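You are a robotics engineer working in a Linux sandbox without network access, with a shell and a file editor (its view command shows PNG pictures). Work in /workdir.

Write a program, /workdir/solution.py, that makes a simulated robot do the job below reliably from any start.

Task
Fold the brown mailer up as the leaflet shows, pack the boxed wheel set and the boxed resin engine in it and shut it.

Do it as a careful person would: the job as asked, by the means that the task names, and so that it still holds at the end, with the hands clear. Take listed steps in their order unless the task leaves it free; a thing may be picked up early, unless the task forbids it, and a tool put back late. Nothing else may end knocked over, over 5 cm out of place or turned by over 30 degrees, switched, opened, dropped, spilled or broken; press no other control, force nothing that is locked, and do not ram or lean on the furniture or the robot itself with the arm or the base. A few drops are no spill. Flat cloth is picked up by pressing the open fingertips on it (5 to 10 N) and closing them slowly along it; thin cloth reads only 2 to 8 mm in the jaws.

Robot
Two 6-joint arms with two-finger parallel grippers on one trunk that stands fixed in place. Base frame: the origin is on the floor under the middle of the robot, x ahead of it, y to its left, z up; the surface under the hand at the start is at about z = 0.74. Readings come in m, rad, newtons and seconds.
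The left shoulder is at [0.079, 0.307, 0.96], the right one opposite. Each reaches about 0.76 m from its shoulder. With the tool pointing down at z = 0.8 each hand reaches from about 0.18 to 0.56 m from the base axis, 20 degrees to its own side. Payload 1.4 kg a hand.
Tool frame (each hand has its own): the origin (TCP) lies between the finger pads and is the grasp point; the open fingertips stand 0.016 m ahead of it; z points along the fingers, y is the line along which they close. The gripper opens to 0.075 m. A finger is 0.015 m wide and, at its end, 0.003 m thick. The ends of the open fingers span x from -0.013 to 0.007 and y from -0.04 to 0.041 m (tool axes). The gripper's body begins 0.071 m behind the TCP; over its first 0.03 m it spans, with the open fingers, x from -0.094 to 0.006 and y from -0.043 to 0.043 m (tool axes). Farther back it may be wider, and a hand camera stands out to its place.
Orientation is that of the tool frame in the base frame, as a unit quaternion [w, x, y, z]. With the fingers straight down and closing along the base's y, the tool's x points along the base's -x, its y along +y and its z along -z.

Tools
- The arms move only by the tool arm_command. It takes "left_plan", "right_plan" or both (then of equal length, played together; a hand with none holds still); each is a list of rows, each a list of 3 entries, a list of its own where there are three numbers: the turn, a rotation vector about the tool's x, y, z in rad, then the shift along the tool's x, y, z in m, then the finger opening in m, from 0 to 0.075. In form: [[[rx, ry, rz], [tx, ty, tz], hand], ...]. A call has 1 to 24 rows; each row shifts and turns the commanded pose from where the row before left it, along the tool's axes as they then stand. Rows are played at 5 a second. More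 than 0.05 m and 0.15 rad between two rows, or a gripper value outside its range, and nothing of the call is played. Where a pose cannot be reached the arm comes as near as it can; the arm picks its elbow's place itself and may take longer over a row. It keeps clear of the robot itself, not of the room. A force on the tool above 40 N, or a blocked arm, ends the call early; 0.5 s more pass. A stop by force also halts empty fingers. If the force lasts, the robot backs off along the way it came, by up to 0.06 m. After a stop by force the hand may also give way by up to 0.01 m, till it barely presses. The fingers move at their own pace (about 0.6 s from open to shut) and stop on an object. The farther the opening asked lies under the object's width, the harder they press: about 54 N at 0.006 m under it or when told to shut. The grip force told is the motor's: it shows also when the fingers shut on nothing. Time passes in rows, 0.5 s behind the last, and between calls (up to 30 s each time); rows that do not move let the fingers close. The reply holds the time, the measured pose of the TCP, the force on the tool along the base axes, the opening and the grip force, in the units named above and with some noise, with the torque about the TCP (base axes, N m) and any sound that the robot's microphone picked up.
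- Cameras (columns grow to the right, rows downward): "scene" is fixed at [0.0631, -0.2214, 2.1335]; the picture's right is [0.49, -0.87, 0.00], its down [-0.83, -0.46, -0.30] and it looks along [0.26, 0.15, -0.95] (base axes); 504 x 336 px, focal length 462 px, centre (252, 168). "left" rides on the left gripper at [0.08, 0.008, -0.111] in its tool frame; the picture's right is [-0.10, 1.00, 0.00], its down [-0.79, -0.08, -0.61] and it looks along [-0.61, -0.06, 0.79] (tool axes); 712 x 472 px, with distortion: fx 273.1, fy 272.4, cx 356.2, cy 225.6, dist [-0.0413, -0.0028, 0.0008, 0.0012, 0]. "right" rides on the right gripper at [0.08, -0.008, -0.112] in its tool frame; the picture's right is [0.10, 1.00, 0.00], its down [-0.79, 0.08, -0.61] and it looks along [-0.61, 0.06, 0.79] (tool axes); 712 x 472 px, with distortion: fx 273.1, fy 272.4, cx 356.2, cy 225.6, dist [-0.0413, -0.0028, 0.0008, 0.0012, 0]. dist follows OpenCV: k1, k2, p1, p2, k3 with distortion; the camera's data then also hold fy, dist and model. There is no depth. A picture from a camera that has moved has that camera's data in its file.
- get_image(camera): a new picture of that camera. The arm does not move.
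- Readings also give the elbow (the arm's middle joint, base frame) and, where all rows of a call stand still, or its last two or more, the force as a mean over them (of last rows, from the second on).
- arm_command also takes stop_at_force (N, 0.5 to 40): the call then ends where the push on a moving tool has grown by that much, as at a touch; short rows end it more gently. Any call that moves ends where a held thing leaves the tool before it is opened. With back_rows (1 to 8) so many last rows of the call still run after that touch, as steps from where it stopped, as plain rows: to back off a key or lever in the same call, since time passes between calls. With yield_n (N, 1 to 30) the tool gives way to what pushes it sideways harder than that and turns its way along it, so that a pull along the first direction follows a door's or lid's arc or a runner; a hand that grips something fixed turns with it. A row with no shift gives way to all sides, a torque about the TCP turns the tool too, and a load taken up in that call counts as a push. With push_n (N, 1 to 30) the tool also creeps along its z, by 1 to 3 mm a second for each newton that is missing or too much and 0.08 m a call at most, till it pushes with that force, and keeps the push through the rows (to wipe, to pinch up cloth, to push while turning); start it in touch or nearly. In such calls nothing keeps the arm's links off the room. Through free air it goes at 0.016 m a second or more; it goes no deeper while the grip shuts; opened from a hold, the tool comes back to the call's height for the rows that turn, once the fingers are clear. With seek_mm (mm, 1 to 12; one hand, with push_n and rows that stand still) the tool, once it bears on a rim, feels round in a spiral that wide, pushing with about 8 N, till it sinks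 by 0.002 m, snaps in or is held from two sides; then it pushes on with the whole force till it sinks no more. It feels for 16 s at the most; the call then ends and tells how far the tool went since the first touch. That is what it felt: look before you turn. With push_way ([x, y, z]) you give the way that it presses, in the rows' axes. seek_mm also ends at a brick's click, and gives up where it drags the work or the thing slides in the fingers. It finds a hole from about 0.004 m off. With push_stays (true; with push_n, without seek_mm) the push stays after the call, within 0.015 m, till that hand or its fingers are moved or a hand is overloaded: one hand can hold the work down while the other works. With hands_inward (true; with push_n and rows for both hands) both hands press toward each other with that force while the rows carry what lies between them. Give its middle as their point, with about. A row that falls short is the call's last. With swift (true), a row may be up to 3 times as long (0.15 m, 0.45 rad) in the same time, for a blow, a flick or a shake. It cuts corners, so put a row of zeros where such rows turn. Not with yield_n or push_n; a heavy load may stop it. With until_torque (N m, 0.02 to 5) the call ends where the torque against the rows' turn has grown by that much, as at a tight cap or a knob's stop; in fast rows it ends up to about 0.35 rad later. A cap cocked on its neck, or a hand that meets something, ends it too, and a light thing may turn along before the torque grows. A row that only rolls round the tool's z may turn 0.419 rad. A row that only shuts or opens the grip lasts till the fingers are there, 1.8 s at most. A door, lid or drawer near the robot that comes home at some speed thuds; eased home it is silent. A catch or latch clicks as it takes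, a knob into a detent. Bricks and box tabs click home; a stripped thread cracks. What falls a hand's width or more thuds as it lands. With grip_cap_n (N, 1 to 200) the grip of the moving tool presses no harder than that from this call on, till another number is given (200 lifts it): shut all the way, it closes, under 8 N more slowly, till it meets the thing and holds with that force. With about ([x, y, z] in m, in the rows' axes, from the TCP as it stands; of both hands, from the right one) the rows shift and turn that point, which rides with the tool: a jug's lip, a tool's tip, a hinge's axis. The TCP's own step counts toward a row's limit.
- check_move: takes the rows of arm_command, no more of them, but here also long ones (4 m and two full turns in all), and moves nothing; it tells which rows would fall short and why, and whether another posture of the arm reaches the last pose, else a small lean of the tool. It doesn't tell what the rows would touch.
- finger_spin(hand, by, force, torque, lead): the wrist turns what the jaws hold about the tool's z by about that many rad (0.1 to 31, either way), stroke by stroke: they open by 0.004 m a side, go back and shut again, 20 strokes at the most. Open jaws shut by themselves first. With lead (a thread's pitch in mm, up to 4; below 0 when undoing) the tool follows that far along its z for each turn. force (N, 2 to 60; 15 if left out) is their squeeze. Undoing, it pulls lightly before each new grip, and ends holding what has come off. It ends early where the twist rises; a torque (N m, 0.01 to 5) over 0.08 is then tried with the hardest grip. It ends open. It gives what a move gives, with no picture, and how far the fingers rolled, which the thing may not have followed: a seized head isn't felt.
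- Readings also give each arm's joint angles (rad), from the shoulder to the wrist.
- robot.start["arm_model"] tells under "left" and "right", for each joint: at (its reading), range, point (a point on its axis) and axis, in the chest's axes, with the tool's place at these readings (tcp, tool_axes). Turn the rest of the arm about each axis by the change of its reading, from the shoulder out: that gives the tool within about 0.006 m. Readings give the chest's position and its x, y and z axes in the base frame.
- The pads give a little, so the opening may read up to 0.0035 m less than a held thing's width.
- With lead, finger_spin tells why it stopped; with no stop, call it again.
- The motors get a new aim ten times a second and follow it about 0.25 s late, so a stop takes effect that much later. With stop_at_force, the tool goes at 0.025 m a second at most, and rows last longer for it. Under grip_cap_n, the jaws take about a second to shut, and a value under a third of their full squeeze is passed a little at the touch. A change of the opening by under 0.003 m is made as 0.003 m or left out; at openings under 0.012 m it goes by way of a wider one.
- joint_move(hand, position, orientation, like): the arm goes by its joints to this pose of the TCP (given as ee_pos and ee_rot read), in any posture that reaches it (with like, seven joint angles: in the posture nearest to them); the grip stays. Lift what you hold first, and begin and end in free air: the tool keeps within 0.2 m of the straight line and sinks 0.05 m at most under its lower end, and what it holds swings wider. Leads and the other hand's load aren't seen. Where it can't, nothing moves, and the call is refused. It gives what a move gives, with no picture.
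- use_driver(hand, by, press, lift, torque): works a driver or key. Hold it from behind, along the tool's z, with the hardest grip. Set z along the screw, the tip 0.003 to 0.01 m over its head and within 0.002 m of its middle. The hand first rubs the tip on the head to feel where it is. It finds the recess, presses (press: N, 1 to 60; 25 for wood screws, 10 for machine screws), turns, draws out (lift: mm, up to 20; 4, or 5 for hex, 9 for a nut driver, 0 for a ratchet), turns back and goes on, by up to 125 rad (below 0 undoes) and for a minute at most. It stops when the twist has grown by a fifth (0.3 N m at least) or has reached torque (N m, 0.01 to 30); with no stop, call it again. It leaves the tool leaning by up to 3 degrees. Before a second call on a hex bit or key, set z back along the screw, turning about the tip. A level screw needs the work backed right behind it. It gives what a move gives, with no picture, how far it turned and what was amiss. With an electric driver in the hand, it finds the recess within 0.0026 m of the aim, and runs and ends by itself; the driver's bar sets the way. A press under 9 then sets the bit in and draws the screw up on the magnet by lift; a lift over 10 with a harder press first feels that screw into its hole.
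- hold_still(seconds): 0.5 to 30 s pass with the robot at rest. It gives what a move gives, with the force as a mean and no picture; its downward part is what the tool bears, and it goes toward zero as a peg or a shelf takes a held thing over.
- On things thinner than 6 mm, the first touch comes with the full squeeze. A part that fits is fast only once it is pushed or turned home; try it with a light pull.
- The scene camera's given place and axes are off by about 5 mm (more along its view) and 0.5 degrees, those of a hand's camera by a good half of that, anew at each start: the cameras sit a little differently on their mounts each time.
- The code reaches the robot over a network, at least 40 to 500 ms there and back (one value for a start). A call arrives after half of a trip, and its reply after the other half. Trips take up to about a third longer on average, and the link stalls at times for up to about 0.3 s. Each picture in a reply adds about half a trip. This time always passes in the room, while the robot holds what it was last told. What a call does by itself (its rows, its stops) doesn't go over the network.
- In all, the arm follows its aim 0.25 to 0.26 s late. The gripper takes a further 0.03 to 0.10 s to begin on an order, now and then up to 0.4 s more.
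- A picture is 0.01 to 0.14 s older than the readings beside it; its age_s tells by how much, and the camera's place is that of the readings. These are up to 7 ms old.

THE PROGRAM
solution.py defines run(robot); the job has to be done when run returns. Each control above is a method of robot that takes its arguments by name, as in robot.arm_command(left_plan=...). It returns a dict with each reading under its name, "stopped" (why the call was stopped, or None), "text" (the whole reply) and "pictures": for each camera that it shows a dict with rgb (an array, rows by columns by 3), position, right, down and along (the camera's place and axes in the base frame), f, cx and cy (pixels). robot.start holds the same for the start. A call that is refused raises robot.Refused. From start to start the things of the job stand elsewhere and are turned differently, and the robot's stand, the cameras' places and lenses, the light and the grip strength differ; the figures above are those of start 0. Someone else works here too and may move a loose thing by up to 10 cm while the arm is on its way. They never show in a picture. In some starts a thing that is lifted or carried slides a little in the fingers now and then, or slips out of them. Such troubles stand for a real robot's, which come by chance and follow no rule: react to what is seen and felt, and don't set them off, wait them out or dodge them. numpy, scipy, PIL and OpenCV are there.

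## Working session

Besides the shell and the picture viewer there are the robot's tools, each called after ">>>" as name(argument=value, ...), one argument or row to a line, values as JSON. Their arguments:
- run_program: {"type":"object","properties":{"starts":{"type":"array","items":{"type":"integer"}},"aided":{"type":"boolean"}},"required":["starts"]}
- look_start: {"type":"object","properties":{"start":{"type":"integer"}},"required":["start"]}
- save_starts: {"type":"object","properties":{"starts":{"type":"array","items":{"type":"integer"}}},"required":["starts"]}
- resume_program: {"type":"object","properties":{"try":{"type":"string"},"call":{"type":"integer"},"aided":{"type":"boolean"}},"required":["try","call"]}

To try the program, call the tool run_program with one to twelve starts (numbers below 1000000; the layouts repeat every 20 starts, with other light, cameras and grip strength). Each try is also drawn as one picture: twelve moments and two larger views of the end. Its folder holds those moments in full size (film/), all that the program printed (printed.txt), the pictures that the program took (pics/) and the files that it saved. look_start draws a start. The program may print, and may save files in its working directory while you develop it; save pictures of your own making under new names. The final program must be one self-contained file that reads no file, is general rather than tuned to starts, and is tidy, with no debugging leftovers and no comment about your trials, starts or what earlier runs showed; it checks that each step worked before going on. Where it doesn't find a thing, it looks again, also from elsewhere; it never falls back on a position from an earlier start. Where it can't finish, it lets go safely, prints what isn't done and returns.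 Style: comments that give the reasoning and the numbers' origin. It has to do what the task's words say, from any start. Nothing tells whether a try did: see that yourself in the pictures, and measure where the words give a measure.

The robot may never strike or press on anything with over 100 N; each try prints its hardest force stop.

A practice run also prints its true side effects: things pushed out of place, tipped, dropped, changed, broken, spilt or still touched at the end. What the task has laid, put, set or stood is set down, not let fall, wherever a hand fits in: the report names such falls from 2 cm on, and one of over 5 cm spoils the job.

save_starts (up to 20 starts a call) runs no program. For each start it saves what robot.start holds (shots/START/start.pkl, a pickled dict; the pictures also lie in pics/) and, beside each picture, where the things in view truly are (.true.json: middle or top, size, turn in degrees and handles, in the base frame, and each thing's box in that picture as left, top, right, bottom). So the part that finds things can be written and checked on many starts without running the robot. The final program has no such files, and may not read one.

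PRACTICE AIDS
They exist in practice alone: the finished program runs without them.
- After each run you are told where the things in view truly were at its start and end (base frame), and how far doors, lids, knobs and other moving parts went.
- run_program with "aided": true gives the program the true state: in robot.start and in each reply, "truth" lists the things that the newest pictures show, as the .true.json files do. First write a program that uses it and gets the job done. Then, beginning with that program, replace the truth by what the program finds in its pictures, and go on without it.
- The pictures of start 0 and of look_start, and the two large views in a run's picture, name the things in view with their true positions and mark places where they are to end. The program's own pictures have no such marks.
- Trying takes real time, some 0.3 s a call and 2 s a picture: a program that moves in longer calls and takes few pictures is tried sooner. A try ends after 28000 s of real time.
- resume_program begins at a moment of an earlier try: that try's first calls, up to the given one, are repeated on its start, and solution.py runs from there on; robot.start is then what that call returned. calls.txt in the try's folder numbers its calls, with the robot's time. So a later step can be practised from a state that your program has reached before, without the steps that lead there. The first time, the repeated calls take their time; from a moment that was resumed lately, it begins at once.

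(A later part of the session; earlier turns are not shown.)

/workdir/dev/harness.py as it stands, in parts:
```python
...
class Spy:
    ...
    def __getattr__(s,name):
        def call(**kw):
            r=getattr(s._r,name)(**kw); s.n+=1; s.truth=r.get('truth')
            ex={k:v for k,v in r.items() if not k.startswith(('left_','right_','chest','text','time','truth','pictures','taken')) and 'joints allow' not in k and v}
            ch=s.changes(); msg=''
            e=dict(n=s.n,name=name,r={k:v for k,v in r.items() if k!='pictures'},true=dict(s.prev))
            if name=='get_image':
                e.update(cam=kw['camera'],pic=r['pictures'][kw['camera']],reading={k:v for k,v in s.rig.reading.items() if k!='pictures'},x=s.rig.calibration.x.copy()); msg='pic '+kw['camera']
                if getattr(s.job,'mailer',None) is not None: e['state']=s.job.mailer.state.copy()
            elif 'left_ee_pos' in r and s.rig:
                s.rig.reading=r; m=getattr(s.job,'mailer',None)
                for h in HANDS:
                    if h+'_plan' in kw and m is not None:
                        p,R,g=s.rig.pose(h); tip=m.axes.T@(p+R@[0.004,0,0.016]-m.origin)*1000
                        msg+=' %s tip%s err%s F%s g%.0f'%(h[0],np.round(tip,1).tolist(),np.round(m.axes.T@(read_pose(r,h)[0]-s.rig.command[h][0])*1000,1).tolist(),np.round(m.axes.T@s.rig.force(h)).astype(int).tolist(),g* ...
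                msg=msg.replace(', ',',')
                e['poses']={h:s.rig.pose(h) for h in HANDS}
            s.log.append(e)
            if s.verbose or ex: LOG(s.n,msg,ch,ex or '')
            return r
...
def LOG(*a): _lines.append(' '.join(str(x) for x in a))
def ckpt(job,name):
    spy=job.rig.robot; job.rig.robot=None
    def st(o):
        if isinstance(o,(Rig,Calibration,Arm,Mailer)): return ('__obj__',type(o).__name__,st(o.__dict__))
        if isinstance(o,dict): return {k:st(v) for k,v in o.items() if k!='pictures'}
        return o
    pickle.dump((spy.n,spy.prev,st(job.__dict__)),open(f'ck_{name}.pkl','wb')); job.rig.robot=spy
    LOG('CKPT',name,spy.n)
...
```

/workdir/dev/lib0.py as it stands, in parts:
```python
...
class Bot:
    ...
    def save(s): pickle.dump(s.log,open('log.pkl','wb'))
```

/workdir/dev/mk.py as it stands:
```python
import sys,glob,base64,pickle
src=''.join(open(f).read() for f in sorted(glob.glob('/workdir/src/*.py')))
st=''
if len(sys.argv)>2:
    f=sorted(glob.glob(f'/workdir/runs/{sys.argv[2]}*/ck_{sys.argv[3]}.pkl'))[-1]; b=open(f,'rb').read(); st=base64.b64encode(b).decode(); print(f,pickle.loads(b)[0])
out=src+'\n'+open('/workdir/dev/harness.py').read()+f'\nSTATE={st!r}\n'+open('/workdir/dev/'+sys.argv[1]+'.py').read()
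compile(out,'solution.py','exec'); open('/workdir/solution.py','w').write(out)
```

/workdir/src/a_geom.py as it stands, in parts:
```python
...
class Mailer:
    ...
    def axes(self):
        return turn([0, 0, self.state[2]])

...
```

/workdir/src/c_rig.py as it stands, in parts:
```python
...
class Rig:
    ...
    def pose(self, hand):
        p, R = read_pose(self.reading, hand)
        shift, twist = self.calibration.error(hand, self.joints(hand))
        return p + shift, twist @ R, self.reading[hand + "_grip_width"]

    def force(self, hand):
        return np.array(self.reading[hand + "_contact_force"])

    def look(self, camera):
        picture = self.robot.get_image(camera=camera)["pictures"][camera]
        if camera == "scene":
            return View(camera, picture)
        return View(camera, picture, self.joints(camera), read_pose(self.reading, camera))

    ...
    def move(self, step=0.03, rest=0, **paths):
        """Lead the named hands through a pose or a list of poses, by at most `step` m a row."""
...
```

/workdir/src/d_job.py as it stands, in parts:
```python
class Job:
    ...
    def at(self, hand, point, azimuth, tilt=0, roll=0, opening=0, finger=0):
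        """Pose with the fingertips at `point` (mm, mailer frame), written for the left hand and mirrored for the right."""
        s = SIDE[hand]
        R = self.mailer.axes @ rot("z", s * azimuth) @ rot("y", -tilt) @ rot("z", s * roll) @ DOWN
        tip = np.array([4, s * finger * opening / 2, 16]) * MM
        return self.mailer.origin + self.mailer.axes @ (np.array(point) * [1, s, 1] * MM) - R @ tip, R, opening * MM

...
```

>>> run_program(
  starts=[12],
  aided=true,
)

```text
start 12: the program ran to its end; ended at 96 s after 67 calls; force stops 0; side effects: swap mailer is still touched; picture: runs/006_start12/film.png
truly, at the start (base frame, m): brown mailer middle [0.316, 0.052, 0.741], turned -81.0 degrees; boxed wheel set middle [0.509, 0.297, 0.749], turned 158.0 degrees; brown mailer inside top [0.32, 0.053, 0.743], turned -81.0 degrees; boxed resin engine middle [0.502, -0.194, 0.749], turned -144.0 degrees; brown mailer right inner wall middle [0.347, -0.139, 0.741], turned to 0.0 degrees (shut 90.0, open 0.0); brown mailer left inner wall middle [0.286, 0.244, 0.741], turned to 0.0 degrees (shut 90.0, open 0.0); brown mailer left wall top middle [0.291, 0.21, 0.741], turned to 0.0 degrees (shut 90.0, open 0.0); brown mailer right wall top middle [0.341, -0.106, 0.741], turned to 0.0 degrees (shut 90.0, open 0.0); brown mailer right front ear middle [0.249, -0.075, 0.741], turned to -0.0 degrees (shut 90.0, open 0.0); brown mailer left outer wall middle [0.297, 0.176, 0.741], turned to -0.0 degrees (shut 90.0, open 0.0); brown mailer right outer wall middle [0.336, -0.071, 0.741], turned to -0.0 degrees (shut 90.0, open 0.0); brown mailer left front ear middle [0.213, 0.152, 0.741], turned to -0.0 degrees (shut 90.0, open 0.0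); brown mailer left back ear middle [0.384, 0.179, 0.741], turned to 0.0 degrees (shut 90.0, open 0.0)
truly, at the end (base frame, m): brown mailer middle [0.316, 0.052, 0.741], turned -81.0 degrees; boxed wheel set middle [0.509, 0.297, 0.749], turned 158.0 degrees; brown mailer inside top [0.32, 0.053, 0.743], turned -81.0 degrees; boxed resin engine middle [0.502, -0.194, 0.749], turned -144.0 degrees; brown mailer right inner wall middle [0.347, -0.14, 0.742], turned to 0.0 degrees (shut 90.0, open 0.0); brown mailer right wall top middle [0.341, -0.106, 0.742], turned to -0.0 degrees (shut 90.0, open 0.0); brown mailer right outer wall middle [0.336, -0.071, 0.742], turned to 0.0 degrees (shut 90.0, open 0.0); brown mailer front wall middle [0.23, 0.038, 0.741], turned to 0.0 degrees (shut 90.0, open 0.0); brown mailer back wall middle [0.403, 0.066, 0.741], turned to 0.0 degrees (shut 90.0, open 0.0); brown mailer right front ear middle [0.249, -0.075, 0.741], turned to 0.0 degrees (shut 90.0, open 0.0); brown mailer left outer wall middle [0.297, 0.176, 0.741], turned to 0.0 degrees (shut 90.0, open 0.0); brown mailer right back ear middle [0.42, -0.048, 0.741], turned to 0.0 degrees (shut 90.0, open 0.0); brown mailer left front ear middle [0.213, 0.152, 0.741], turned to 0.0 degrees (shut 90.0, open 0.0); brown mailer left back ear middle [0.384, 0.179, 0.741], turned to 0.0 degrees (shut 90.0, open 0.0); brown mailer left wall top middle [0.291, 0.21, 0.741], turned to -0.0 degrees (shut 90.0, open 0.0); brown mailer lid middle [0.489, 0.08, 0.741], turned to -0.0 degrees (shut 90.0, open 0.0)
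truly, parts that move: brown mailer right inner wall turns from 90 (shut) to 0 (open) degrees: 0 at the start, 0 to 0 on the way, 0 at the end; brown mailer left inner wall turns from 90 (shut) to 0 (open) degrees: 0 at the start, 0 to 0 on the way, 0 at the end; brown mailer left wall top turns from 90 (shut) to 0 (open) degrees: 0 at the start, 0 to 0 on the way, -0 at the end; brown mailer right wall top turns from 90 (shut) to 0 (open) degrees: 0 at the start, 0 to 0 on the way, -0 at the end; brown mailer right front ear turns from 90 (shut) to 0 (open) degrees: -0 at the start, -0 to -0 on the way, 0 at the end; brown mailer left outer wall turns from 90 (shut) to 0 (open) degrees: -0 at the start, -0 to -0 on the way, 0 at the end; brown mailer right outer wall turns from 90 (shut) to 0 (open) degrees: -0 at the start, -0 to -0 on the way, 0 at the end; brown mailer left front ear turns from 90 (shut) to 0 (open) degrees: -0 at the start, -0 to -0 on the way, 0 at the end
```

```bash
cd /workdir; d=$(ls -d runs/* | tail -1); cat $d/log.txt
```

```text
scene 655 871 [320.   47.9   9. ]
left 478 700 [321.9  48.3   9.1]
right 403 542 [318.6  50.    8.9]
left 530 769 [317.4  50.7   8.7]
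left 422 646 [317.5  50.7   8.8]
left 377 566 [317.9  50.7   8.8]
left 335 564 [317.7  50.7   8.8]
left 234 399 [317.5  50.7   8.8]
left 338 573 [317.4  50.7   8.8]
right 559 803 [318.1  50.3   8.8]
right 441 651 [317.5  50.1   8.8]
right 370 561 [317.1  50.    8.8]
right 350 561 [317.3  50.2   8.8]
right 247 414 [317.7  50.2   8.8]
right 383 636 [317.9  50.2   8.9]
{'left': True, 'right': True}
CKPT cal 31
left [-0.3  0.1  0.4 -2.2 -0.4 -0.4  0.1  0.1  0.4  0.2 -5.5 -2.2 -1.5 -0.3 -0.7] [-0.9 -2.1  0.7 -1.9  0.  -1.7]
right [-0.4  0.5  0.1  1.7 -0.   1.   0.1  0.1  0.5  0.1  6.9 -2.9 -4.5  0.2 -0.8] [-1.5  2.4 -0.7  3.2 -2.1 -0.2]
32  l tip[-0.9,4.1,32.5] err[-0.8,4.0,2.6] F[-2,3,1] g0  
33  l tip[0.8,0.3,13.7] err[0.8,0.3,3.7] F[0,-1,1] g0  
34  l tip[0.8,0.3,9.2] err[0.8,0.3,3.2] F[0,0,0] g0  
35  l tip[1.2,-0.2,7.0] err[1.1,-0.2,2.9] F[1,0,1] g0  
36  l tip[1.5,-0.4,4.5] err[1.5,-0.4,2.5] F[0,1,1] g0  
37  l tip[1.3,-0.6,3.0] err[1.3,-0.6,3.0] F[1,0,1] g0  
38  l tip[1.3,-0.7,2.9] err[1.3,-0.7,4.9] F[-1,0,3] g0  
39  l tip[1.6,-0.5,2.7] err[1.5,-0.5,6.7] F[-1,1,4] g0  
40  l tip[1.4,-0.6,2.6] err[1.4,-0.6,8.6] F[0,1,7] g0  
41  l tip[1.7,-0.5,2.5] err[1.7,-0.5,10.5] F[-2,2,9] g0  
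42  r tip[18.1,-114.4,68.9] err[-1.9,-4.3,-1.1] F[-1,-1,1] g75  
43 pic right  
44  r tip[-39.5,-91.5,59.4] err[0.6,-1.5,-0.7] F[3,1,0] g75  
45 pic right  
46  r tip[-1.2,-240.2,29.7] err[-1.2,-0.1,-0.3] F[-3,2,2] g0  
47  r tip[1.4,-241.6,10.1] err[1.3,-1.6,0.1] F[1,0,2] g0  
48  r tip[1.2,-241.8,4.0] err[1.2,-1.8,0.0] F[0,0,1] g0  
49  r tip[0.7,-241.7,2.3] err[0.7,-1.7,0.4] F[0,0,1] g0  
50  r tip[1.0,-241.6,0.5] err[0.9,-1.6,0.6] F[1,0,0] g0  
51  r tip[1.4,-241.7,-0.9] err[1.4,-1.7,1.2] F[1,1,1] g0  
52  r tip[1.3,-241.4,-1.9] err[1.3,-1.4,2.2] F[0,0,2] g0  
53 pic right  
CKPT down 53
54  r tip[1.9,-238.2,-1.8] err[1.9,-6.3,1.1] F[0,-2,1] g0  
55  r tip[3.1,-232.8,-2.0] err[3.0,-6.7,1.1] F[0,-3,2] g0  
56  r tip[3.4,-228.5,-1.4] err[3.3,-6.4,1.7] F[2,0,0] g0  
57  r tip[3.6,-224.3,-1.8] err[3.6,-6.2,1.3] F[1,-2,2] g0  
58  r tip[3.7,-224.0,-1.9] err[3.7,-9.9,1.1] F[2,-5,4] g0  
59 pic right  
60  r tip[3.5,-222.6,-0.2] err[3.6,-10.3,-2.0] F[3,-3,-1] g0  
61  r tip[1.4,-214.6,4.2] err[1.4,-4.4,-2.7] F[1,-1,0] g0  
62  r tip[-0.2,-209.2,10.6] err[-0.1,-4.0,-3.4] F[4,-1,-3] g0  
63  r tip[-0.8,-198.6,18.6] err[-0.7,-3.5,-3.4] F[0,-1,-1] g0  
64  r tip[-1.3,-183.8,27.5] err[-1.2,-3.7,-2.6] F[1,0,0] g0  
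65 pic right  
66 pic scene  
67 pic left  
```

```bash
cd /workdir; cat > dev/x1.py <<'E'
def experiment(job,spy):
    rig=job.rig; at=job.at; spy.verbose=True
    rig.move(left=[at('left',(0,30,30),-50,20),at('left',(0,30,-8),-50,20)])
    P=lambda y,z:at('right',(0,y,z),-90,55,90,60,1)
    rig.move(right=P(240,40))
    for z in(8,2,-2,-5): rig.move(right=P(240,z),rest=2)
    rig.look('right')
    for y in(226,220,216,212): rig.move(right=P(y,-4),rest=2)
    rig.look('right');rig.look('scene')
    for y,z in((211,0),(210,3),(209,7),(205,14),(195,22),(180,30)): rig.move(right=P(y,z),step=0.004)
    rig.look('right'); rig.look('scene'); rig.look('left')
    for y,z in((160,35),(140,40),(120,45),(100,50),(80,50),(100,50),(120,45),(150,40),(200,30),(250,30)): rig.move(right=P(y,z),step=0.008,rest=2)
    rig.look('right'); rig.look('scene'); rig.look('left')
E
cat > dev/show.py <<'E'
import sys,glob,os
from PIL import Image,ImageDraw
a=sys.argv[1:]
d=sorted(glob.glob('/workdir/runs/*'),key=os.path.getmtime)[-1]
if a and a[0].startswith('r='): d=sorted(glob.glob(f'/workdir/runs/{a.pop(0)[2:]}*'))[-1]
cols=3; w=500
if a and a[0].startswith('c='): cols=int(a.pop(0)[2:]); w=min(1000,1500//cols)
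fs=[f for f in sorted(glob.glob(d+'/pics/*.png')) if not os.path.basename(f).startswith('000')]
if a and a[0] in('scene','left','right'): k=a.pop(0); fs=[f for f in fs if k in os.path.basename(f)]
if a: fs=eval('fs['+a[0]+']') if ':' in a[0] else [fs[int(i)] for i in a[0].split(',')]
h=w*2//3; W=Image.new('RGB',(w*cols,h*((len(fs)+cols-1)//cols)))
for i,f in enumerate(fs):
    im=Image.open(f); im=im if 'scene' in f else im.rotate(180); im=im.resize((w,h),Image.LANCZOS); ImageDraw.Draw(im).text((3,3),os.path.basename(f),fill=(255,0,0)); W.paste(im,((i%cols)*w,(i//cols)*h))
W.save('/workdir/v/a.png'); print(d,len(fs))
E
cat > dev/log.sh <<'E'
cd /workdir; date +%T; d=$(ls -dt runs/* | head -1); cat $d/log.txt
E
python3 dev/mk.py x1 006 cal; sed -n 31p runs/006_start12/calls.txt
```

```text
/workdir/runs/006_start12/ck_cal.pkl 31
31 51.9 s arm_command
```

>>> resume_program(
  try="006_start12",
  call=31,
  aided=true,
)

```text
start 12: the program ran to its end; ended at 97 s after 35 calls; force stops 0; side effects: swap mailer is still touched; picture: runs/007_start12/film.png
truly, at the start (base frame, m): brown mailer middle [0.316, 0.052, 0.741], turned -81.0 degrees; boxed wheel set middle [0.509, 0.297, 0.749], turned 158.0 degrees; brown mailer inside top [0.32, 0.053, 0.743], turned -81.0 degrees; boxed resin engine middle [0.502, -0.194, 0.749], turned -144.0 degrees; brown mailer right inner wall middle [0.347, -0.139, 0.741], turned to 0.0 degrees (shut 90.0, open 0.0); brown mailer left inner wall middle [0.286, 0.244, 0.741], turned to 0.0 degrees (shut 90.0, open 0.0); brown mailer left wall top middle [0.291, 0.21, 0.741], turned to 0.0 degrees (shut 90.0, open 0.0); brown mailer right wall top middle [0.341, -0.106, 0.741], turned to 0.0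 degrees (shut 90.0, open 0.0); brown mailer right front ear middle [0.249, -0.075, 0.741], turned to -0.0 degrees (shut 90.0, open 0.0); brown mailer left outer wall middle [0.297, 0.176, 0.741], turned to -0.0 degrees (shut 90.0, open 0.0); brown mailer right outer wall middle [0.336, -0.071, 0.741], turned to -0.0 degrees (shut 90.0, open 0.0); brown mailer left front ear middle [0.213, 0.152, 0.741], turned to -0.0 degrees (shut 90.0, open 0.0); brown mailer left back ear middle [0.384, 0.179, 0.741], turned to 0.0 degrees (shut 90.0, open 0.0)
truly, at the end (base frame, m): brown mailer middle [0.317, 0.056, 0.741], turned -81.0 degrees; boxed wheel set middle [0.509, 0.297, 0.749], turned 158.0 degrees; brown mailer inside top [0.321, 0.057, 0.743], turned -81.0 degrees; boxed resin engine middle [0.502, -0.194, 0.749], turned -144.0 degrees; brown mailer right inner wall middle [0.346, -0.136, 0.742], turned to -0.0 degrees (shut 90.0, open 0.0); brown mailer back wall middle [0.404, 0.069, 0.741], turned to -0.0 degrees (shut 90.0, open 0.0); brown mailer front wall middle [0.23, 0.043, 0.742], turned to 0.0 degrees (shut 90.0, open 0.0); brown mailer left outer wall middle [0.298, 0.18, 0.742], turned to 0.0 degrees (shut 90.0, open 0.0); brown mailer right wall top middle [0.341, -0.102, 0.742], turned to -0.0 degrees (shut 90.0, open 0.0); brown mailer left back ear middle [0.385, 0.183, 0.742], turned to 0.0 degrees (shut 90.0, open 0.0); brown mailer left front ear middle [0.213, 0.157, 0.742], turned to 0.0 degrees (shut 90.0, open 0.0); brown mailer left wall top middle [0.292, 0.214, 0.742], turned to -0.0 degrees (shut 90.0, open 0.0); brown mailer right outer wall middle [0.336, -0.067, 0.742], turned to 0.0 degrees (shut 90.0, open 0.0); brown mailer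 left inner wall middle [0.287, 0.248, 0.742], turned to -0.0 degrees (shut 90.0, open 0.0); brown mailer right back ear middle [0.42, -0.044, 0.742], turned to 0.0 degrees (shut 90.0, open 0.0); brown mailer right front ear middle [0.248, -0.071, 0.742], turned to 0.0 degrees (shut 90.0, open 0.0)
truly, parts that move: brown mailer right inner wall turns from 90 (shut) to 0 (open) degrees: 0 at the start, 0 to 0 on the way, -0 at the end; brown mailer left inner wall turns from 90 (shut) to 0 (open) degrees: 0 at the start, 0 to 0 on the way, -0 at the end; brown mailer left wall top turns from 90 (shut) to 0 (open) degrees: 0 at the start, 0 to 0 on the way, -0 at the end; brown mailer right wall top turns from 90 (shut) to 0 (open) degrees: 0 at the start, 0 to 0 on the way, -0 at the end; brown mailer right front ear turns from 90 (shut) to 0 (open) degrees: -0 at the start, -0 to -0 on the way, 0 at the end; brown mailer left outer wall turns from 90 (shut) to 0 (open) degrees: -0 at the start, -0 to -0 on the way, 0 at the end; brown mailer right outer wall turns from 90 (shut) to 0 (open) degrees: -0 at the start, -0 to -0 on the way, 0 at the end; brown mailer left front ear turns from 90 (shut) to 0 (open) degrees: -0 at the start, -0 to -0 on the way, 0 at the end
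```

```bash
cd /workdir; sh dev/log.sh; python3 dev/show.py 1:7
```

```text
09:15:58
32  l tip[1.6,29.6,2.0] err[1.6,-0.4,10.0] F[-2,2,7] g0  
33  r tip[-0.2,-225.9,64.4] err[-0.2,-3.0,-0.0] F[-1,-1,0] g60  
34  r tip[0.7,-225.0,32.2] err[0.8,-2.2,-0.2] F[-1,1,0] g60  
35  r tip[0.2,-224.9,26.2] err[0.3,-2.1,-0.3] F[0,0,1] g60  
36  r tip[-0.8,-224.8,23.8] err[-0.7,-2.0,1.3] F[-1,0,1] g60  
37  r tip[-0.7,-224.9,23.6] err[-0.6,-2.0,4.1] F[-2,0,3] g60  
38 pic right  
39  r tip[3.2,-217.9,23.6] err[3.1,-9.2,3.1] F[1,-5,3] g60  
40  r tip[4.6,-211.2,23.8] err[4.5,-8.5,3.4] F[2,-4,2] g60  
41  r tip[4.7,-206.9,23.6] err[4.6,-8.2,3.2] F[1,-3,2] g60  
42  r tip[4.4,-204.6,23.6] err[4.2,-10.0,3.1] F[1,-5,3] g60  
43 pic right  
44 pic scene  
45  r tip[2.7,-203.5,24.0] err[2.6,-9.8,-0.4] F[1,-4,1] g60 M=(316,54,0,9,0) 
46  r tip[1.3,-201.7,24.0] err[1.3,-8.9,-3.4] F[1,-4,0] g60 M=(317,55,0,9,0) 
47  r tip[1.8,-200.6,25.3] err[1.9,-8.7,-6.0] F[1,-3,-1] g60 M=(317,56,0,9,0) 
48  r tip[0.6,-192.3,34.7] err[0.7,-4.4,-3.7] F[2,-1,-2] g60  
49  r tip[0.1,-181.2,43.7] err[0.1,-3.4,-2.9] F[2,0,-1] g60  
50  r tip[-0.4,-165.9,51.0] err[-0.4,-3.1,-3.6] F[2,0,-1] g60  
51 pic right  
52 pic scene  
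53 pic left  
54  r tip[-0.4,-146.1,56.0] err[-0.4,-3.3,-3.6] F[1,-2,-1] g60  
55  r tip[-0.9,-125.1,62.4] err[-0.9,-2.3,-2.2] F[2,-1,-1] g60  
56  r tip[-0.2,-104.7,67.4] err[-0.2,-2.0,-2.3] F[4,-1,-2] g60  
57  r tip[-0.8,-83.5,71.9] err[-0.8,-0.7,-2.7] F[1,-1,0] g60  
58  r tip[-1.0,-64.8,73.3] err[-0.9,-2.0,-1.4] F[0,-1,0] g60  
59  r tip[-0.8,-83.0,71.3] err[-0.8,-0.2,-3.2] F[0,1,-1] g60  
60  r tip[-0.8,-102.8,69.2] err[-0.8,0.0,-0.3] F[-2,1,1] g60  
61  r tip[-1.5,-133.1,64.7] err[-1.5,-0.3,0.1] F[-2,1,1] g60  
62  r tip[-0.8,-183.5,55.1] err[-0.8,-0.7,0.5] F[-1,1,1] g60  
63  r tip[0.4,-233.5,56.3] err[0.4,-0.7,1.7] F[0,1,1] g60  
64 pic right  
65 pic scene  
66 pic left  
/workdir/runs/007_start12 6
```

View /workdir/v/a.png

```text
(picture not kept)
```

```bash
cd /workdir; cat >> dev/harness.py <<'E'
def thing(spy,name):
    t=[t for t in spy.truth if t['name']==name]; return t[0] if t else None
def sync(job,spy):
    m=np.array(spy.prev['M'],float); m=np.array([m[0]/1000,m[1]/1000,np.radians(m[3])])
    if not hasattr(job,'off'): job.off=job.mailer.state[:3]-m
    job.mailer.state[:3]=m+job.off
E
cat > dev/x1.py <<'E'
def experiment(job,spy):
    rig=job.rig; at=job.at; sync(job,spy)
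    rig.look('scene')
    rig.move(left=[at('left',(0,30,30),-50,10),at('left',(0,30,-16),-50,10)])
    for name,o in [('B',(-90,12,90,40,1)),('C',(-90,35,90,50,1)),('D',(-90,72,90,75,1)),('E',(-90,40,150,0,0)),('A',(-90,5,150,0,0)),('F',(-90,0,0,0,0))]:
        P=lambda y,z:at('right',(0,y,z),*o)
        try:
            sync(job,spy)
            rig.move(right=P(240,60)); rig.move(right=P(240,-5),rest=2)
            def rep(t):
                p,R,g=rig.pose('right'); m=job.mailer
                tip=m.axes.T@(p+R@[0.004,-o[4]*g/2,0.016]-m.origin)*1000
                return '%s(%.1f,%.1f F%d,%d h%d m%d)'%(t,-tip[1],tip[2],*np.round(m.axes.T@rig.force('right'))[1:],round(thing(spy,'brown mailer right inner wall')['handles'][0][2]*1000-741),spy.prev['M'][1])
            out=[rep('dn')]
            rig.move(right=P(208,-5),step=0.004,rest=2); out.append(rep('in'))
            for y,z in((208,0),(208,3),(208,6),(208,9),(208,12),(206,16),(200,25)):
                rig.move(right=P(y,z),step=0.002); out.append(rep(''))
            LOG(name,*out)
            rig.move(right=P(245,30))
            LOG({k:v for k,v in spy.prev.items() if v and len(k)<4})
        except Trouble as e: LOG(name,e)
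E
python3 dev/mk.py x1 006 cal
```

```text
/workdir/runs/006_start12/ck_cal.pkl 31
```

>>> resume_program(
  try="006_start12",
  call=31,
  aided=true,
)

```text
start 12: the program ran to its end; ended at 133 s after 51 calls; force stops 1, the hardest at 40 N; side effects: swap mailer is still touched; swap mailer right inner is still touched; picture: runs/008_start12/film.png
truly, at the start (base frame, m): brown mailer middle [0.316, 0.052, 0.741], turned -81.0 degrees; boxed wheel set middle [0.509, 0.297, 0.749], turned 158.0 degrees; brown mailer inside top [0.32, 0.053, 0.743], turned -81.0 degrees; boxed resin engine middle [0.502, -0.194, 0.749], turned -144.0 degrees; brown mailer right inner wall middle [0.347, -0.139, 0.741], turned to 0.0 degrees (shut 90.0, open 0.0); brown mailer left inner wall middle [0.286, 0.244, 0.741], turned to 0.0 degrees (shut 90.0, open 0.0); brown mailer left wall top middle [0.291, 0.21, 0.741], turned to 0.0 degrees (shut 90.0, open 0.0); brown mailer right wall top middle [0.341, -0.106, 0.741], turned to 0.0 degrees (shut 90.0, open 0.0); brown mailer right front ear middle [0.249, -0.075, 0.741], turned to -0.0 degrees (shut 90.0, open 0.0); brown mailer left outer wall middle [0.297, 0.176, 0.741], turned to -0.0 degrees (shut 90.0, open 0.0); brown mailer right outer wall middle [0.336, -0.071, 0.741], turned to -0.0 degrees (shut 90.0, open 0.0); brown mailer left front ear middle [0.213, 0.152, 0.741], turned to -0.0 degrees (shut 90.0, open 0.0); brown mailer left back ear middle [0.384, 0.179, 0.741], turned to 0.0 degrees (shut 90.0, open 0.0)
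truly, at the end (base frame, m): brown mailer middle [0.314, 0.075, 0.742], turned -82.0 degrees; boxed wheel set middle [0.509, 0.297, 0.749], turned 158.0 degrees; brown mailer inside top [0.318, 0.076, 0.743], turned -82.0 degrees; boxed resin engine middle [0.502, -0.194, 0.749], turned -144.0 degrees; brown mailer right inner wall middle [0.34, -0.117, 0.741], turned to -0.0 degrees (shut 90.0, open 0.0); brown mailer right wall top middle [0.335, -0.083, 0.742], turned to 0.0 degrees (shut 90.0, open 0.0); brown mailer back wall middle [0.402, 0.087, 0.742], turned to -0.0 degrees (shut 90.0, open 0.0); brown mailer front wall middle [0.227, 0.063, 0.742], turned to 0.0 degrees (shut 90.0, open 0.0); brown mailer right outer wall middle [0.331, -0.049, 0.742], turned to -0.0 degrees (shut 90.0, open 0.0); brown mailer left outer wall middle [0.298, 0.199, 0.742], turned to 0.0 degrees (shut 90.0, open 0.0); brown mailer left back ear middle [0.385, 0.2, 0.742], turned to 0.0 degrees (shut 90.0, open 0.0); brown mailer left front ear middle [0.213, 0.178, 0.742], turned to 0.0 degrees (shut 90.0, open 0.0); brown mailer right front ear middle [0.243, -0.05, 0.742], turned to 0.0 degrees (shut 90.0, open 0.0); brown mailer right back ear middle [0.415, -0.028, 0.742], turned to 0.0 degrees (shut 90.0, open 0.0); brown mailer left wall top middle [0.293, 0.233, 0.742], turned to 0.0 degrees (shut 90.0, open 0.0); brown mailer lid middle [0.487, 0.098, 0.741], turned to 0.0 degrees (shut 90.0, open 0.0)
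truly, parts that move: brown mailer right inner wall turns from 90 (shut) to 0 (open) degrees: 0 at the start, 0 to 4.7 on the way, -0 at the end; brown mailer left inner wall turns from 90 (shut) to 0 (open) degrees: 0 at the start, 0 to 0 on the way, -0 at the end; brown mailer left wall top turns from 90 (shut) to 0 (open) degrees: 0 at the start, 0 to 0 on the way, 0 at the end; brown mailer right wall top turns from 90 (shut) to 0 (open) degrees: 0 at the start, 0 to 5 on the way, 0 at the end; brown mailer right front ear turns from 90 (shut) to 0 (open) degrees: -0 at the start, -0 to -0 on the way, 0 at the end; brown mailer left outer wall turns from 90 (shut) to 0 (open) degrees: -0 at the start, -0 to -0 on the way, 0 at the end; brown mailer right outer wall turns from 90 (shut) to 0 (open) degrees: -0 at the start, -0 to 5 on the way, -0 at the end; brown mailer left front ear turns from 90 (shut) to 0 (open) degrees: -0 at the start, -0 to -0 on the way, 0 at the end
```

```bash
cd /workdir; sh dev/log.sh
```

```text
09:21:40
B dn(241.4,-2.6 F-1,2 h0 m52) in(222.0,-2.5 F-4,3 h0 m52) (222.0,-2.0 F-3,-1 h1 m52) (222.1,-0.8 F-2,-1 h2 m52) (221.9,1.1 F-3,0 h3 m52) (222.0,4.1 F-3,0 h6 m52) (221.9,7.3 F-3,-1 h9 m52) (221.2,11.2 F-4,-1 h13 m52) (219.4,19.9 F-5,0 h21 m52)
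{'M': (316, 52, 0, 9, 0)}
C dn(242.4,-1.8 F-1,3 h1 m52) in(221.5,-1.8 F-4,4 h1 m52) (221.5,-1.5 F-5,2 h1 m52) (221.8,-1.0 F-5,0 h1 m52) (221.8,-0.2 F-4,-2 h2 m52) (222.0,2.6 F-4,0 h5 m52) (222.1,5.4 F-2,-1 h7 m52) (221.4,9.6 F-4,-1 h11 m52) (219.8,17.7 F-5,-1 h18 m52)
{'M': (316, 52, 0, 9, 0), 'ri': 1}
D dn(240.0,-0.4 F2,3 h1 m52) in(219.1,-0.2 F-6,3 h1 m55) (218.5,0.3 F-6,1 h1 m56) (218.9,0.4 F-5,1 h1 m56) (219.0,0.9 F-4,-1 h1 m56) (214.5,4.0 F-3,-3 h1 m56) (211.2,8.3 F0,0 h1 m56) (208.8,13.7 F0,-1 h1 m56) (202.1,22.2 F-1,0 h1 m56)
{'M': (317, 56, 0, 9, 0)}
68  r tip[5.5,-241.9,8.3] err[5.3,-2.0,13.1] F[1,0,0] g0  {'stopped': 'stopped in row 5 (right hand): the force on the tool passed its limit at 40 N (the readings are from after the stop); the commanded pose is now the measured one', 'stops so far': '1, the hardest at 40 N', 'stopped in row 5 (right hand)': 'the force on the tool passed its limit at 40 N (the readings are from after the stop); the commanded pose is now the measured one'}
E a move ended early: stopped in row 5 (right hand): the force on the tool passed its limit at 40 N (the readings are from after the stop); the commanded pose is now the measured one
69  r tip[-4.2,-240.1,54.8] err[-4.0,0.0,-5.3] F[3,-1,-1] g0  {'stops so far': '1, the hardest at 40 N'}
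70  r tip[-1.3,-240.8,-2.5] err[-1.1,-0.7,2.5] F[0,1,4] g0  {'stops so far': '1, the hardest at 40 N'}
71  r tip[1.1,-227.0,-3.3] err[1.4,-18.2,1.8] F[0,-5,6] g0  {'stops so far': '1, the hardest at 40 N'}
72  r tip[-2.0,-213.3,-1.0] err[-1.8,-4.9,-1.0] F[0,0,0] g0 M=(315,69,1,8,0) {'stops so far': '1, the hardest at 40 N'}
73  r tip[-2.2,-213.0,-0.7] err[-2.0,-4.7,-3.7] F[0,-1,0] g0 M=(315,70,1,8,0) {'stops so far': '1, the hardest at 40 N'}
74  r tip[-4.2,-212.4,-0.0] err[-4.0,-4.0,-6.1] F[-1,-1,-1] g0 M=(315,70,0,8,0) {'stops so far': '1, the hardest at 40 N'}
75  r tip[-4.3,-211.1,3.2] err[-4.1,-2.8,-5.9] F[0,0,0] g0 M=(315,70,1,8,0) {'stops so far': '1, the hardest at 40 N'}
76  r tip[-2.8,-210.7,6.5] err[-2.6,-2.3,-5.6] F[1,0,-2] g0  {'stops so far': '1, the hardest at 40 N'}
77  r tip[-4.0,-209.6,10.1] err[-3.7,-3.3,-6.0] F[1,-1,-1] g0  {'stops so far': '1, the hardest at 40 N'}
78  r tip[-4.7,-204.0,18.5] err[-4.4,-3.7,-6.6] F[-1,-1,-1] g0  {'stops so far': '1, the hardest at 40 N'}
A dn(240.8,-2.5 F1,4 h1 m56) in(227.0,-3.3 F-5,6 h1 m56) (213.3,-1.0 F0,0 h1 m69) (213.0,-0.7 F-1,0 h1 m70) (212.4,-0.0 F-1,-1 h1 m70) (211.1,3.2 F0,0 h1 m70) (210.7,6.5 F0,-2 h1 m70) (209.6,10.1 F-1,-1 h1 m70) (204.0,18.5 F-1,-1 h1 m70)
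79  r tip[-1.6,-245.9,26.0] err[-1.4,-0.7,-4.0] F[0,1,0] g0  {'stops so far': '1, the hardest at 40 N'}
{'M': (315, 70, 1, 8, 0)}
80  r tip[-1.9,-240.7,56.6] err[-1.5,-0.7,-3.6] F[0,-2,-1] g0  {'stops so far': '1, the hardest at 40 N'}
81  r tip[-1.5,-239.4,-2.8] err[-1.3,0.7,2.1] F[-1,0,4] g0  {'stops so far': '1, the hardest at 40 N'}
82  r tip[-3.4,-228.3,-1.6] err[-3.1,-19.6,2.8] F[-1,-3,4] g0 M=(314,75,1,8,0) {'right hand out of reach, approached as far as the arm can': 'row 8 (row 8: the arm would meet the other arm; short by 0.004 m and 0.0 rad)', 'stops so far': '1, the hardest at 40 N'}
F a move ended early: out of reach
```

```bash
cd /workdir; sed -i "s/'pictures','taken'))/'pictures','taken','stops so','stopped in'))/" dev/harness.py; cat > dev/x1.py <<'E'
def experiment(job,spy):
    rig=job.rig; at=job.at; sync(job,spy)
    rig.look('scene'); spy.verbose=True
    rig.move(left=[at('left',(30,60,30),-70,30),at('left',(30,60,-14),-70,30)])
    P=lambda x,z,g=50,t=25:at('right',(x,35,z),0,t,-90,g,-1)
    A=lambda a,r,g=50,t=25:P(-56.5-r*np.cos(np.radians(a)),1.4+r*np.sin(np.radians(a)),g,t)
    rig.move(right=P(-130,60)); rig.move(right=P(-130,-4),rest=2)
    rig.move(right=P(-104,-4),step=0.004,rest=2)
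    for a in(10,20,30,45,60): rig.move(right=A(a,48),step=0.003)
    rig.look('right'); rig.look('left'); rig.look('scene')
    rig.move(right=[A(30,50),P(-130,10)],step=0.008)
    rig.move(right=P(-130,10,0),rest=10)
    ckpt(job,'f60')
    for a in(75,90,105,120,140,160,175):
        rig.move(right=[A(b,50,0,15) for b in np.arange(15,a-10,15)]+[A(a-5,50,0,15)],step=0.012,rest=2)
        if a==90: rig.look('right'); rig.look('left'); rig.look('scene')
        rig.move(right=[A(b,50,0,15) for b in np.arange(15,a-10,15)][::-1],step=0.012,rest=2)
    rig.robot.hold_still(seconds=20)
    rig.look('right'); rig.look('left'); rig.look('scene')
E
python3 dev/mk.py x1 006 cal
```

```text
/workdir/runs/006_start12/ck_cal.pkl 31
```

>>> resume_program(
  try="006_start12",
  call=31,
  aided=true,
)

```text
start 12: the program ran to its end; ended at 56 s after 2 calls; force stops 1, the hardest at 44 N; side effects: swap mailer is still touched; picture: runs/009_start12/film.png
truly, at the start (base frame, m): brown mailer middle [0.316, 0.052, 0.741], turned -81.0 degrees; boxed wheel set middle [0.509, 0.297, 0.749], turned 158.0 degrees; brown mailer inside top [0.32, 0.053, 0.743], turned -81.0 degrees; boxed resin engine middle [0.502, -0.194, 0.749], turned -144.0 degrees; brown mailer right inner wall middle [0.347, -0.139, 0.741], turned to 0.0 degrees (shut 90.0, open 0.0); brown mailer left inner wall middle [0.286, 0.244, 0.741], turned to 0.0 degrees (shut 90.0, open 0.0); brown mailer left wall top middle [0.291, 0.21, 0.741], turned to 0.0 degrees (shut 90.0, open 0.0); brown mailer right wall top middle [0.341, -0.106, 0.741], turned to 0.0 degrees (shut 90.0, open 0.0); brown mailer right front ear middle [0.249, -0.075, 0.741], turned to -0.0 degrees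 (shut 90.0, open 0.0); brown mailer left outer wall middle [0.297, 0.176, 0.741], turned to -0.0 degrees (shut 90.0, open 0.0); brown mailer right outer wall middle [0.336, -0.071, 0.741], turned to -0.0 degrees (shut 90.0, open 0.0); brown mailer left front ear middle [0.213, 0.152, 0.741], turned to -0.0 degrees (shut 90.0, open 0.0); brown mailer left back ear middle [0.384, 0.179, 0.741], turned to 0.0 degrees (shut 90.0, open 0.0)
truly, at the end (base frame, m): brown mailer middle [0.317, 0.052, 0.742], turned -81.0 degrees; boxed wheel set middle [0.509, 0.297, 0.749], turned 158.0 degrees; brown mailer inside top [0.321, 0.053, 0.743], turned -81.0 degrees; boxed resin engine middle [0.502, -0.194, 0.749], turned -144.0 degrees; brown mailer left outer wall middle [0.297, 0.175, 0.742], turned to 0.0 degrees (shut 90.0, open 0.0); brown mailer left back ear middle [0.384, 0.179, 0.742], turned to 0.0 degrees (shut 90.0, open 0.0); brown mailer back wall middle [0.404, 0.066, 0.742], turned to -0.0 degrees (shut 90.0, open 0.0); brown mailer left wall top middle [0.292, 0.21, 0.742], turned to -0.0 degrees (shut 90.0, open 0.0); brown mailer left front ear middle [0.213, 0.152, 0.742], turned to 0.0 degrees (shut 90.0, open 0.0); brown mailer left inner wall middle [0.286, 0.244, 0.742], turned to -0.0 degrees (shut 90.0, open 0.0); brown mailer front wall middle [0.23, 0.038, 0.741], turned to 0.0 degrees (shut 90.0, open 0.0); brown mailer left lid wing middle [0.473, 0.183, 0.742], turned to 0.0 degrees (shut 90.0, open 0.0); brown mailer lid middle [0.489, 0.079, 0.742], turned to -0.0 degrees (shut 90.0, open 0.0); brown mailer right back ear middle [0.42, -0.048, 0.742], turned to 0.0 degrees (shut 90.0, open 0.0); brown mailer right outer wall middle [0.336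, -0.072, 0.742], turned to 0.0 degrees (shut 90.0, open 0.0); brown mailer right front ear middle [0.249, -0.075, 0.742], turned to 0.0 degrees (shut 90.0, open 0.0)
truly, parts that move: brown mailer right inner wall turns from 90 (shut) to 0 (open) degrees: 0 at the start, 0 to 0 on the way, 0 at the end; brown mailer left inner wall turns from 90 (shut) to 0 (open) degrees: 0 at the start, 0 to 0 on the way, -0 at the end; brown mailer left wall top turns from 90 (shut) to 0 (open) degrees: 0 at the start, 0 to 0 on the way, -0 at the end; brown mailer right wall top turns from 90 (shut) to 0 (open) degrees: 0 at the start, 0 to 0 on the way, 0 at the end; brown mailer right front ear turns from 90 (shut) to 0 (open) degrees: -0 at the start, -0 to -0 on the way, 0 at the end; brown mailer left outer wall turns from 90 (shut) to 0 (open) degrees: -0 at the start, -0 to -0 on the way, 0 at the end; brown mailer right outer wall turns from 90 (shut) to 0 (open) degrees: -0 at the start, -0 to -0 on the way, 0 at the end; brown mailer left front ear turns from 90 (shut) to 0 (open) degrees: -0 at the start, -0 to -0 on the way, 0 at the end
EXC
```

```bash
cd /workdir; sh dev/log.sh; python3 dev/show.py 1:
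```

```text
09:29:29
33  l tip[34.3,60.8,2.3] err[4.2,0.7,16.3] F[-1,0,0] g0 M=(317,52,1,9,0) {'stopped': 'stopped in row 14 (left hand): the force on the tool passed its limit at 44 N (the readings are from after the stop); the commanded pose is now the measured one'}
Traceback (most recent call last):
  File "solution.py", line 678, in run
    try: experiment(job,spy)
         ~~~~~~~~~~^^^^^^^^^
  File "solution.py", line 692, in experiment
    rig.move(left=[at('left',(30,60,30),-70,30),at('left',(30,60,-14),-70,30)])
    ~~~~~~~~^^^^^^^^^^^^^^^^^^^^^^^^^^^^^^^^^^^^^^^^^^^^^^^^^^^^^^^^^^^^^^^^^^^
  File "solution.py", line 558, in move
    raise Trouble(f"a move ended early: {self.reading['stopped'] or 'out of reach'}")
<run_path>.Trouble: a move ended early: stopped in row 14 (left hand): the force on the tool passed its limit at 44 N (the readings are from after the stop); the commanded pose is now the measured one
Traceback (most recent call last):
AttributeError: '_idat' object has no attribute 'fileno'

During handling of the above exception, another exception occurred:

Traceback (most recent call last):
  File "/workdir/dev/show.py", line 14, in <module>
    W.save('/workdir/v/a.png'); print(d,len(fs))
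    ~~~~~~^^^^^^^^^^^^^^^^^^^^
ValueError: cannot write empty image
```

View /workdir/v/a.png

```bash
cd /workdir; python3 - <<'E'
s=open('dev/x1.py').read()
s=s.replace("rig.move(left=[at('left',(30,60,30),-70,30),at('left',(30,60,-14),-70,30)])","rig.move(left=at('left',(30,60,16),-70,30)); rig.move(left=at('left',(30,60,-14),-70,30),step=0.005)")
s=s.replace("rig.move(right=P(-130,60)); rig.move(right=P(-130,-4),rest=2)","rig.move(right=[P(-100,90),P(-130,50),P(-130,14)]); rig.move(right=P(-130,-4),step=0.005,rest=2)")
open('dev/x1.py','w').write(s)
E
python3 dev/mk.py x1 006 cal
```

```text
/workdir/runs/006_start12/ck_cal.pkl 31
```

>>> resume_program(
  try="006_start12",
  call=31,
  aided=true,
)

```text
start 12: the program ran to its end; ended at 61 s after 4 calls; force stops 0; side effects: swap mailer is still touched; picture: runs/010_start12/film.png
truly, at the start (base frame, m): brown mailer middle [0.316, 0.052, 0.741], turned -81.0 degrees; boxed wheel set middle [0.509, 0.297, 0.749], turned 158.0 degrees; brown mailer inside top [0.32, 0.053, 0.743], turned -81.0 degrees; boxed resin engine middle [0.502, -0.194, 0.749], turned -144.0 degrees; brown mailer right inner wall middle [0.347, -0.139, 0.741], turned to 0.0 degrees (shut 90.0, open 0.0); brown mailer left inner wall middle [0.286, 0.244, 0.741], turned to 0.0 degrees (shut 90.0, open 0.0); brown mailer left wall top middle [0.291, 0.21, 0.741], turned to 0.0 degrees (shut 90.0, open 0.0); brown mailer right wall top middle [0.341, -0.106, 0.741], turned to 0.0 degrees (shut 90.0, open 0.0); brown mailer right front ear middle [0.249, -0.075, 0.741], turned to -0.0 degrees (shut 90.0, open 0.0); brown mailer left outer wall middle [0.297, 0.176, 0.741], turned to -0.0 degrees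 (shut 90.0, open 0.0); brown mailer right outer wall middle [0.336, -0.071, 0.741], turned to -0.0 degrees (shut 90.0, open 0.0); brown mailer left front ear middle [0.213, 0.152, 0.741], turned to -0.0 degrees (shut 90.0, open 0.0); brown mailer left back ear middle [0.384, 0.179, 0.741], turned to 0.0 degrees (shut 90.0, open 0.0)
truly, at the end (base frame, m): brown mailer middle [0.318, 0.051, 0.741], turned -81.0 degrees; boxed wheel set middle [0.509, 0.297, 0.749], turned 158.0 degrees; brown mailer inside top [0.322, 0.052, 0.743], turned -81.0 degrees; boxed resin engine middle [0.502, -0.194, 0.749], turned -144.0 degrees; brown mailer left outer wall middle [0.298, 0.174, 0.742], turned to 0.0 degrees (shut 90.0, open 0.0); brown mailer left back ear middle [0.385, 0.178, 0.742], turned to 0.0 degrees (shut 90.0, open 0.0); brown mailer back wall middle [0.405, 0.065, 0.742], turned to 0.0 degrees (shut 90.0, open 0.0); brown mailer left wall top middle [0.293, 0.209, 0.742], turned to -0.0 degrees (shut 90.0, open 0.0); brown mailer front wall middle [0.231, 0.037, 0.742], turned to 0.0 degrees (shut 90.0, open 0.0); brown mailer left front ear middle [0.214, 0.151, 0.742], turned to 0.0 degrees (shut 90.0, open 0.0); brown mailer right front ear middle [0.25, -0.076, 0.742], turned to 0.0 degrees (shut 90.0, open 0.0); brown mailer left inner wall middle [0.287, 0.243, 0.742], turned to -0.0 degrees (shut 90.0, open 0.0); brown mailer left lid wing middle [0.474, 0.182, 0.742], turned to 0.0 degrees (shut 90.0, open 0.0); brown mailer lid middle [0.49, 0.079, 0.742], turned to -0.0 degrees (shut 90.0, open 0.0); brown mailer right outer wall middle [0.337, -0.072, 0.742], turned to 0.0 degrees (shut 90.0, open 0.0); brown mailer right wall top middle [0.343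, -0.107, 0.742], turned to 0.0 degrees (shut 90.0, open 0.0)
truly, parts that move: brown mailer right inner wall turns from 90 (shut) to 0 (open) degrees: 0 at the start, 0 to 0 on the way, 0 at the end; brown mailer left inner wall turns from 90 (shut) to 0 (open) degrees: 0 at the start, 0 to 0 on the way, -0 at the end; brown mailer left wall top turns from 90 (shut) to 0 (open) degrees: 0 at the start, 0 to 0 on the way, -0 at the end; brown mailer right wall top turns from 90 (shut) to 0 (open) degrees: 0 at the start, 0 to 0 on the way, 0 at the end; brown mailer right front ear turns from 90 (shut) to 0 (open) degrees: -0 at the start, -0 to -0 on the way, 0 at the end; brown mailer left outer wall turns from 90 (shut) to 0 (open) degrees: -0 at the start, -0 to -0 on the way, 0 at the end; brown mailer right outer wall turns from 90 (shut) to 0 (open) degrees: -0 at the start, -0 to -0 on the way, 0 at the end; brown mailer left front ear turns from 90 (shut) to 0 (open) degrees: -0 at the start, -0 to -0 on the way, 0 at the end
EXC
```

```bash
cd /workdir; sh dev/log.sh; python3 dev/show.py 1:
```

```text
09:32:20
33  l tip[28.9,62.7,17.3] err[-1.1,2.6,1.4] F[-2,2,0] g0  
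34  l tip[33.1,58.3,1.5] err[3.1,-1.8,15.5] F[-4,6,20] g0 M=(318,51,0,9,0) 
35  r tip[-87.9,-35.8,87.0] err[20.7,-1.6,62.7] F[2,1,1] g50  {'right hand out of reach, approached as far as the arm can': "row 16 (row 16: the arm would meet the robot's body; short by 0.007 m and 0.0 rad)"}
Traceback (most recent call last):
  File "solution.py", line 678, in run
    try: experiment(job,spy)
         ~~~~~~~~~~^^^^^^^^^
  File "solution.py", line 695, in experiment
    rig.move(right=[P(-100,90),P(-130,50),P(-130,14)]); rig.move(right=P(-130,-4),step=0.005,rest=2)
    ~~~~~~~~^^^^^^^^^^^^^^^^^^^^^^^^^^^^^^^^^^^^^^^^^^
  File "solution.py", line 558, in move
    raise Trouble(f"a move ended early: {self.reading['stopped'] or 'out of reach'}")
<run_path>.Trouble: a move ended early: out of reach
Traceback (most recent call last):
AttributeError: '_idat' object has no attribute 'fileno'

During handling of the above exception, another exception occurred:

Traceback (most recent call last):
  File "/workdir/dev/show.py", line 14, in <module>
    W.save('/workdir/v/a.png'); print(d,len(fs))
    ~~~~~~^^^^^^^^^^^^^^^^^^^^
ValueError: cannot write empty image
```

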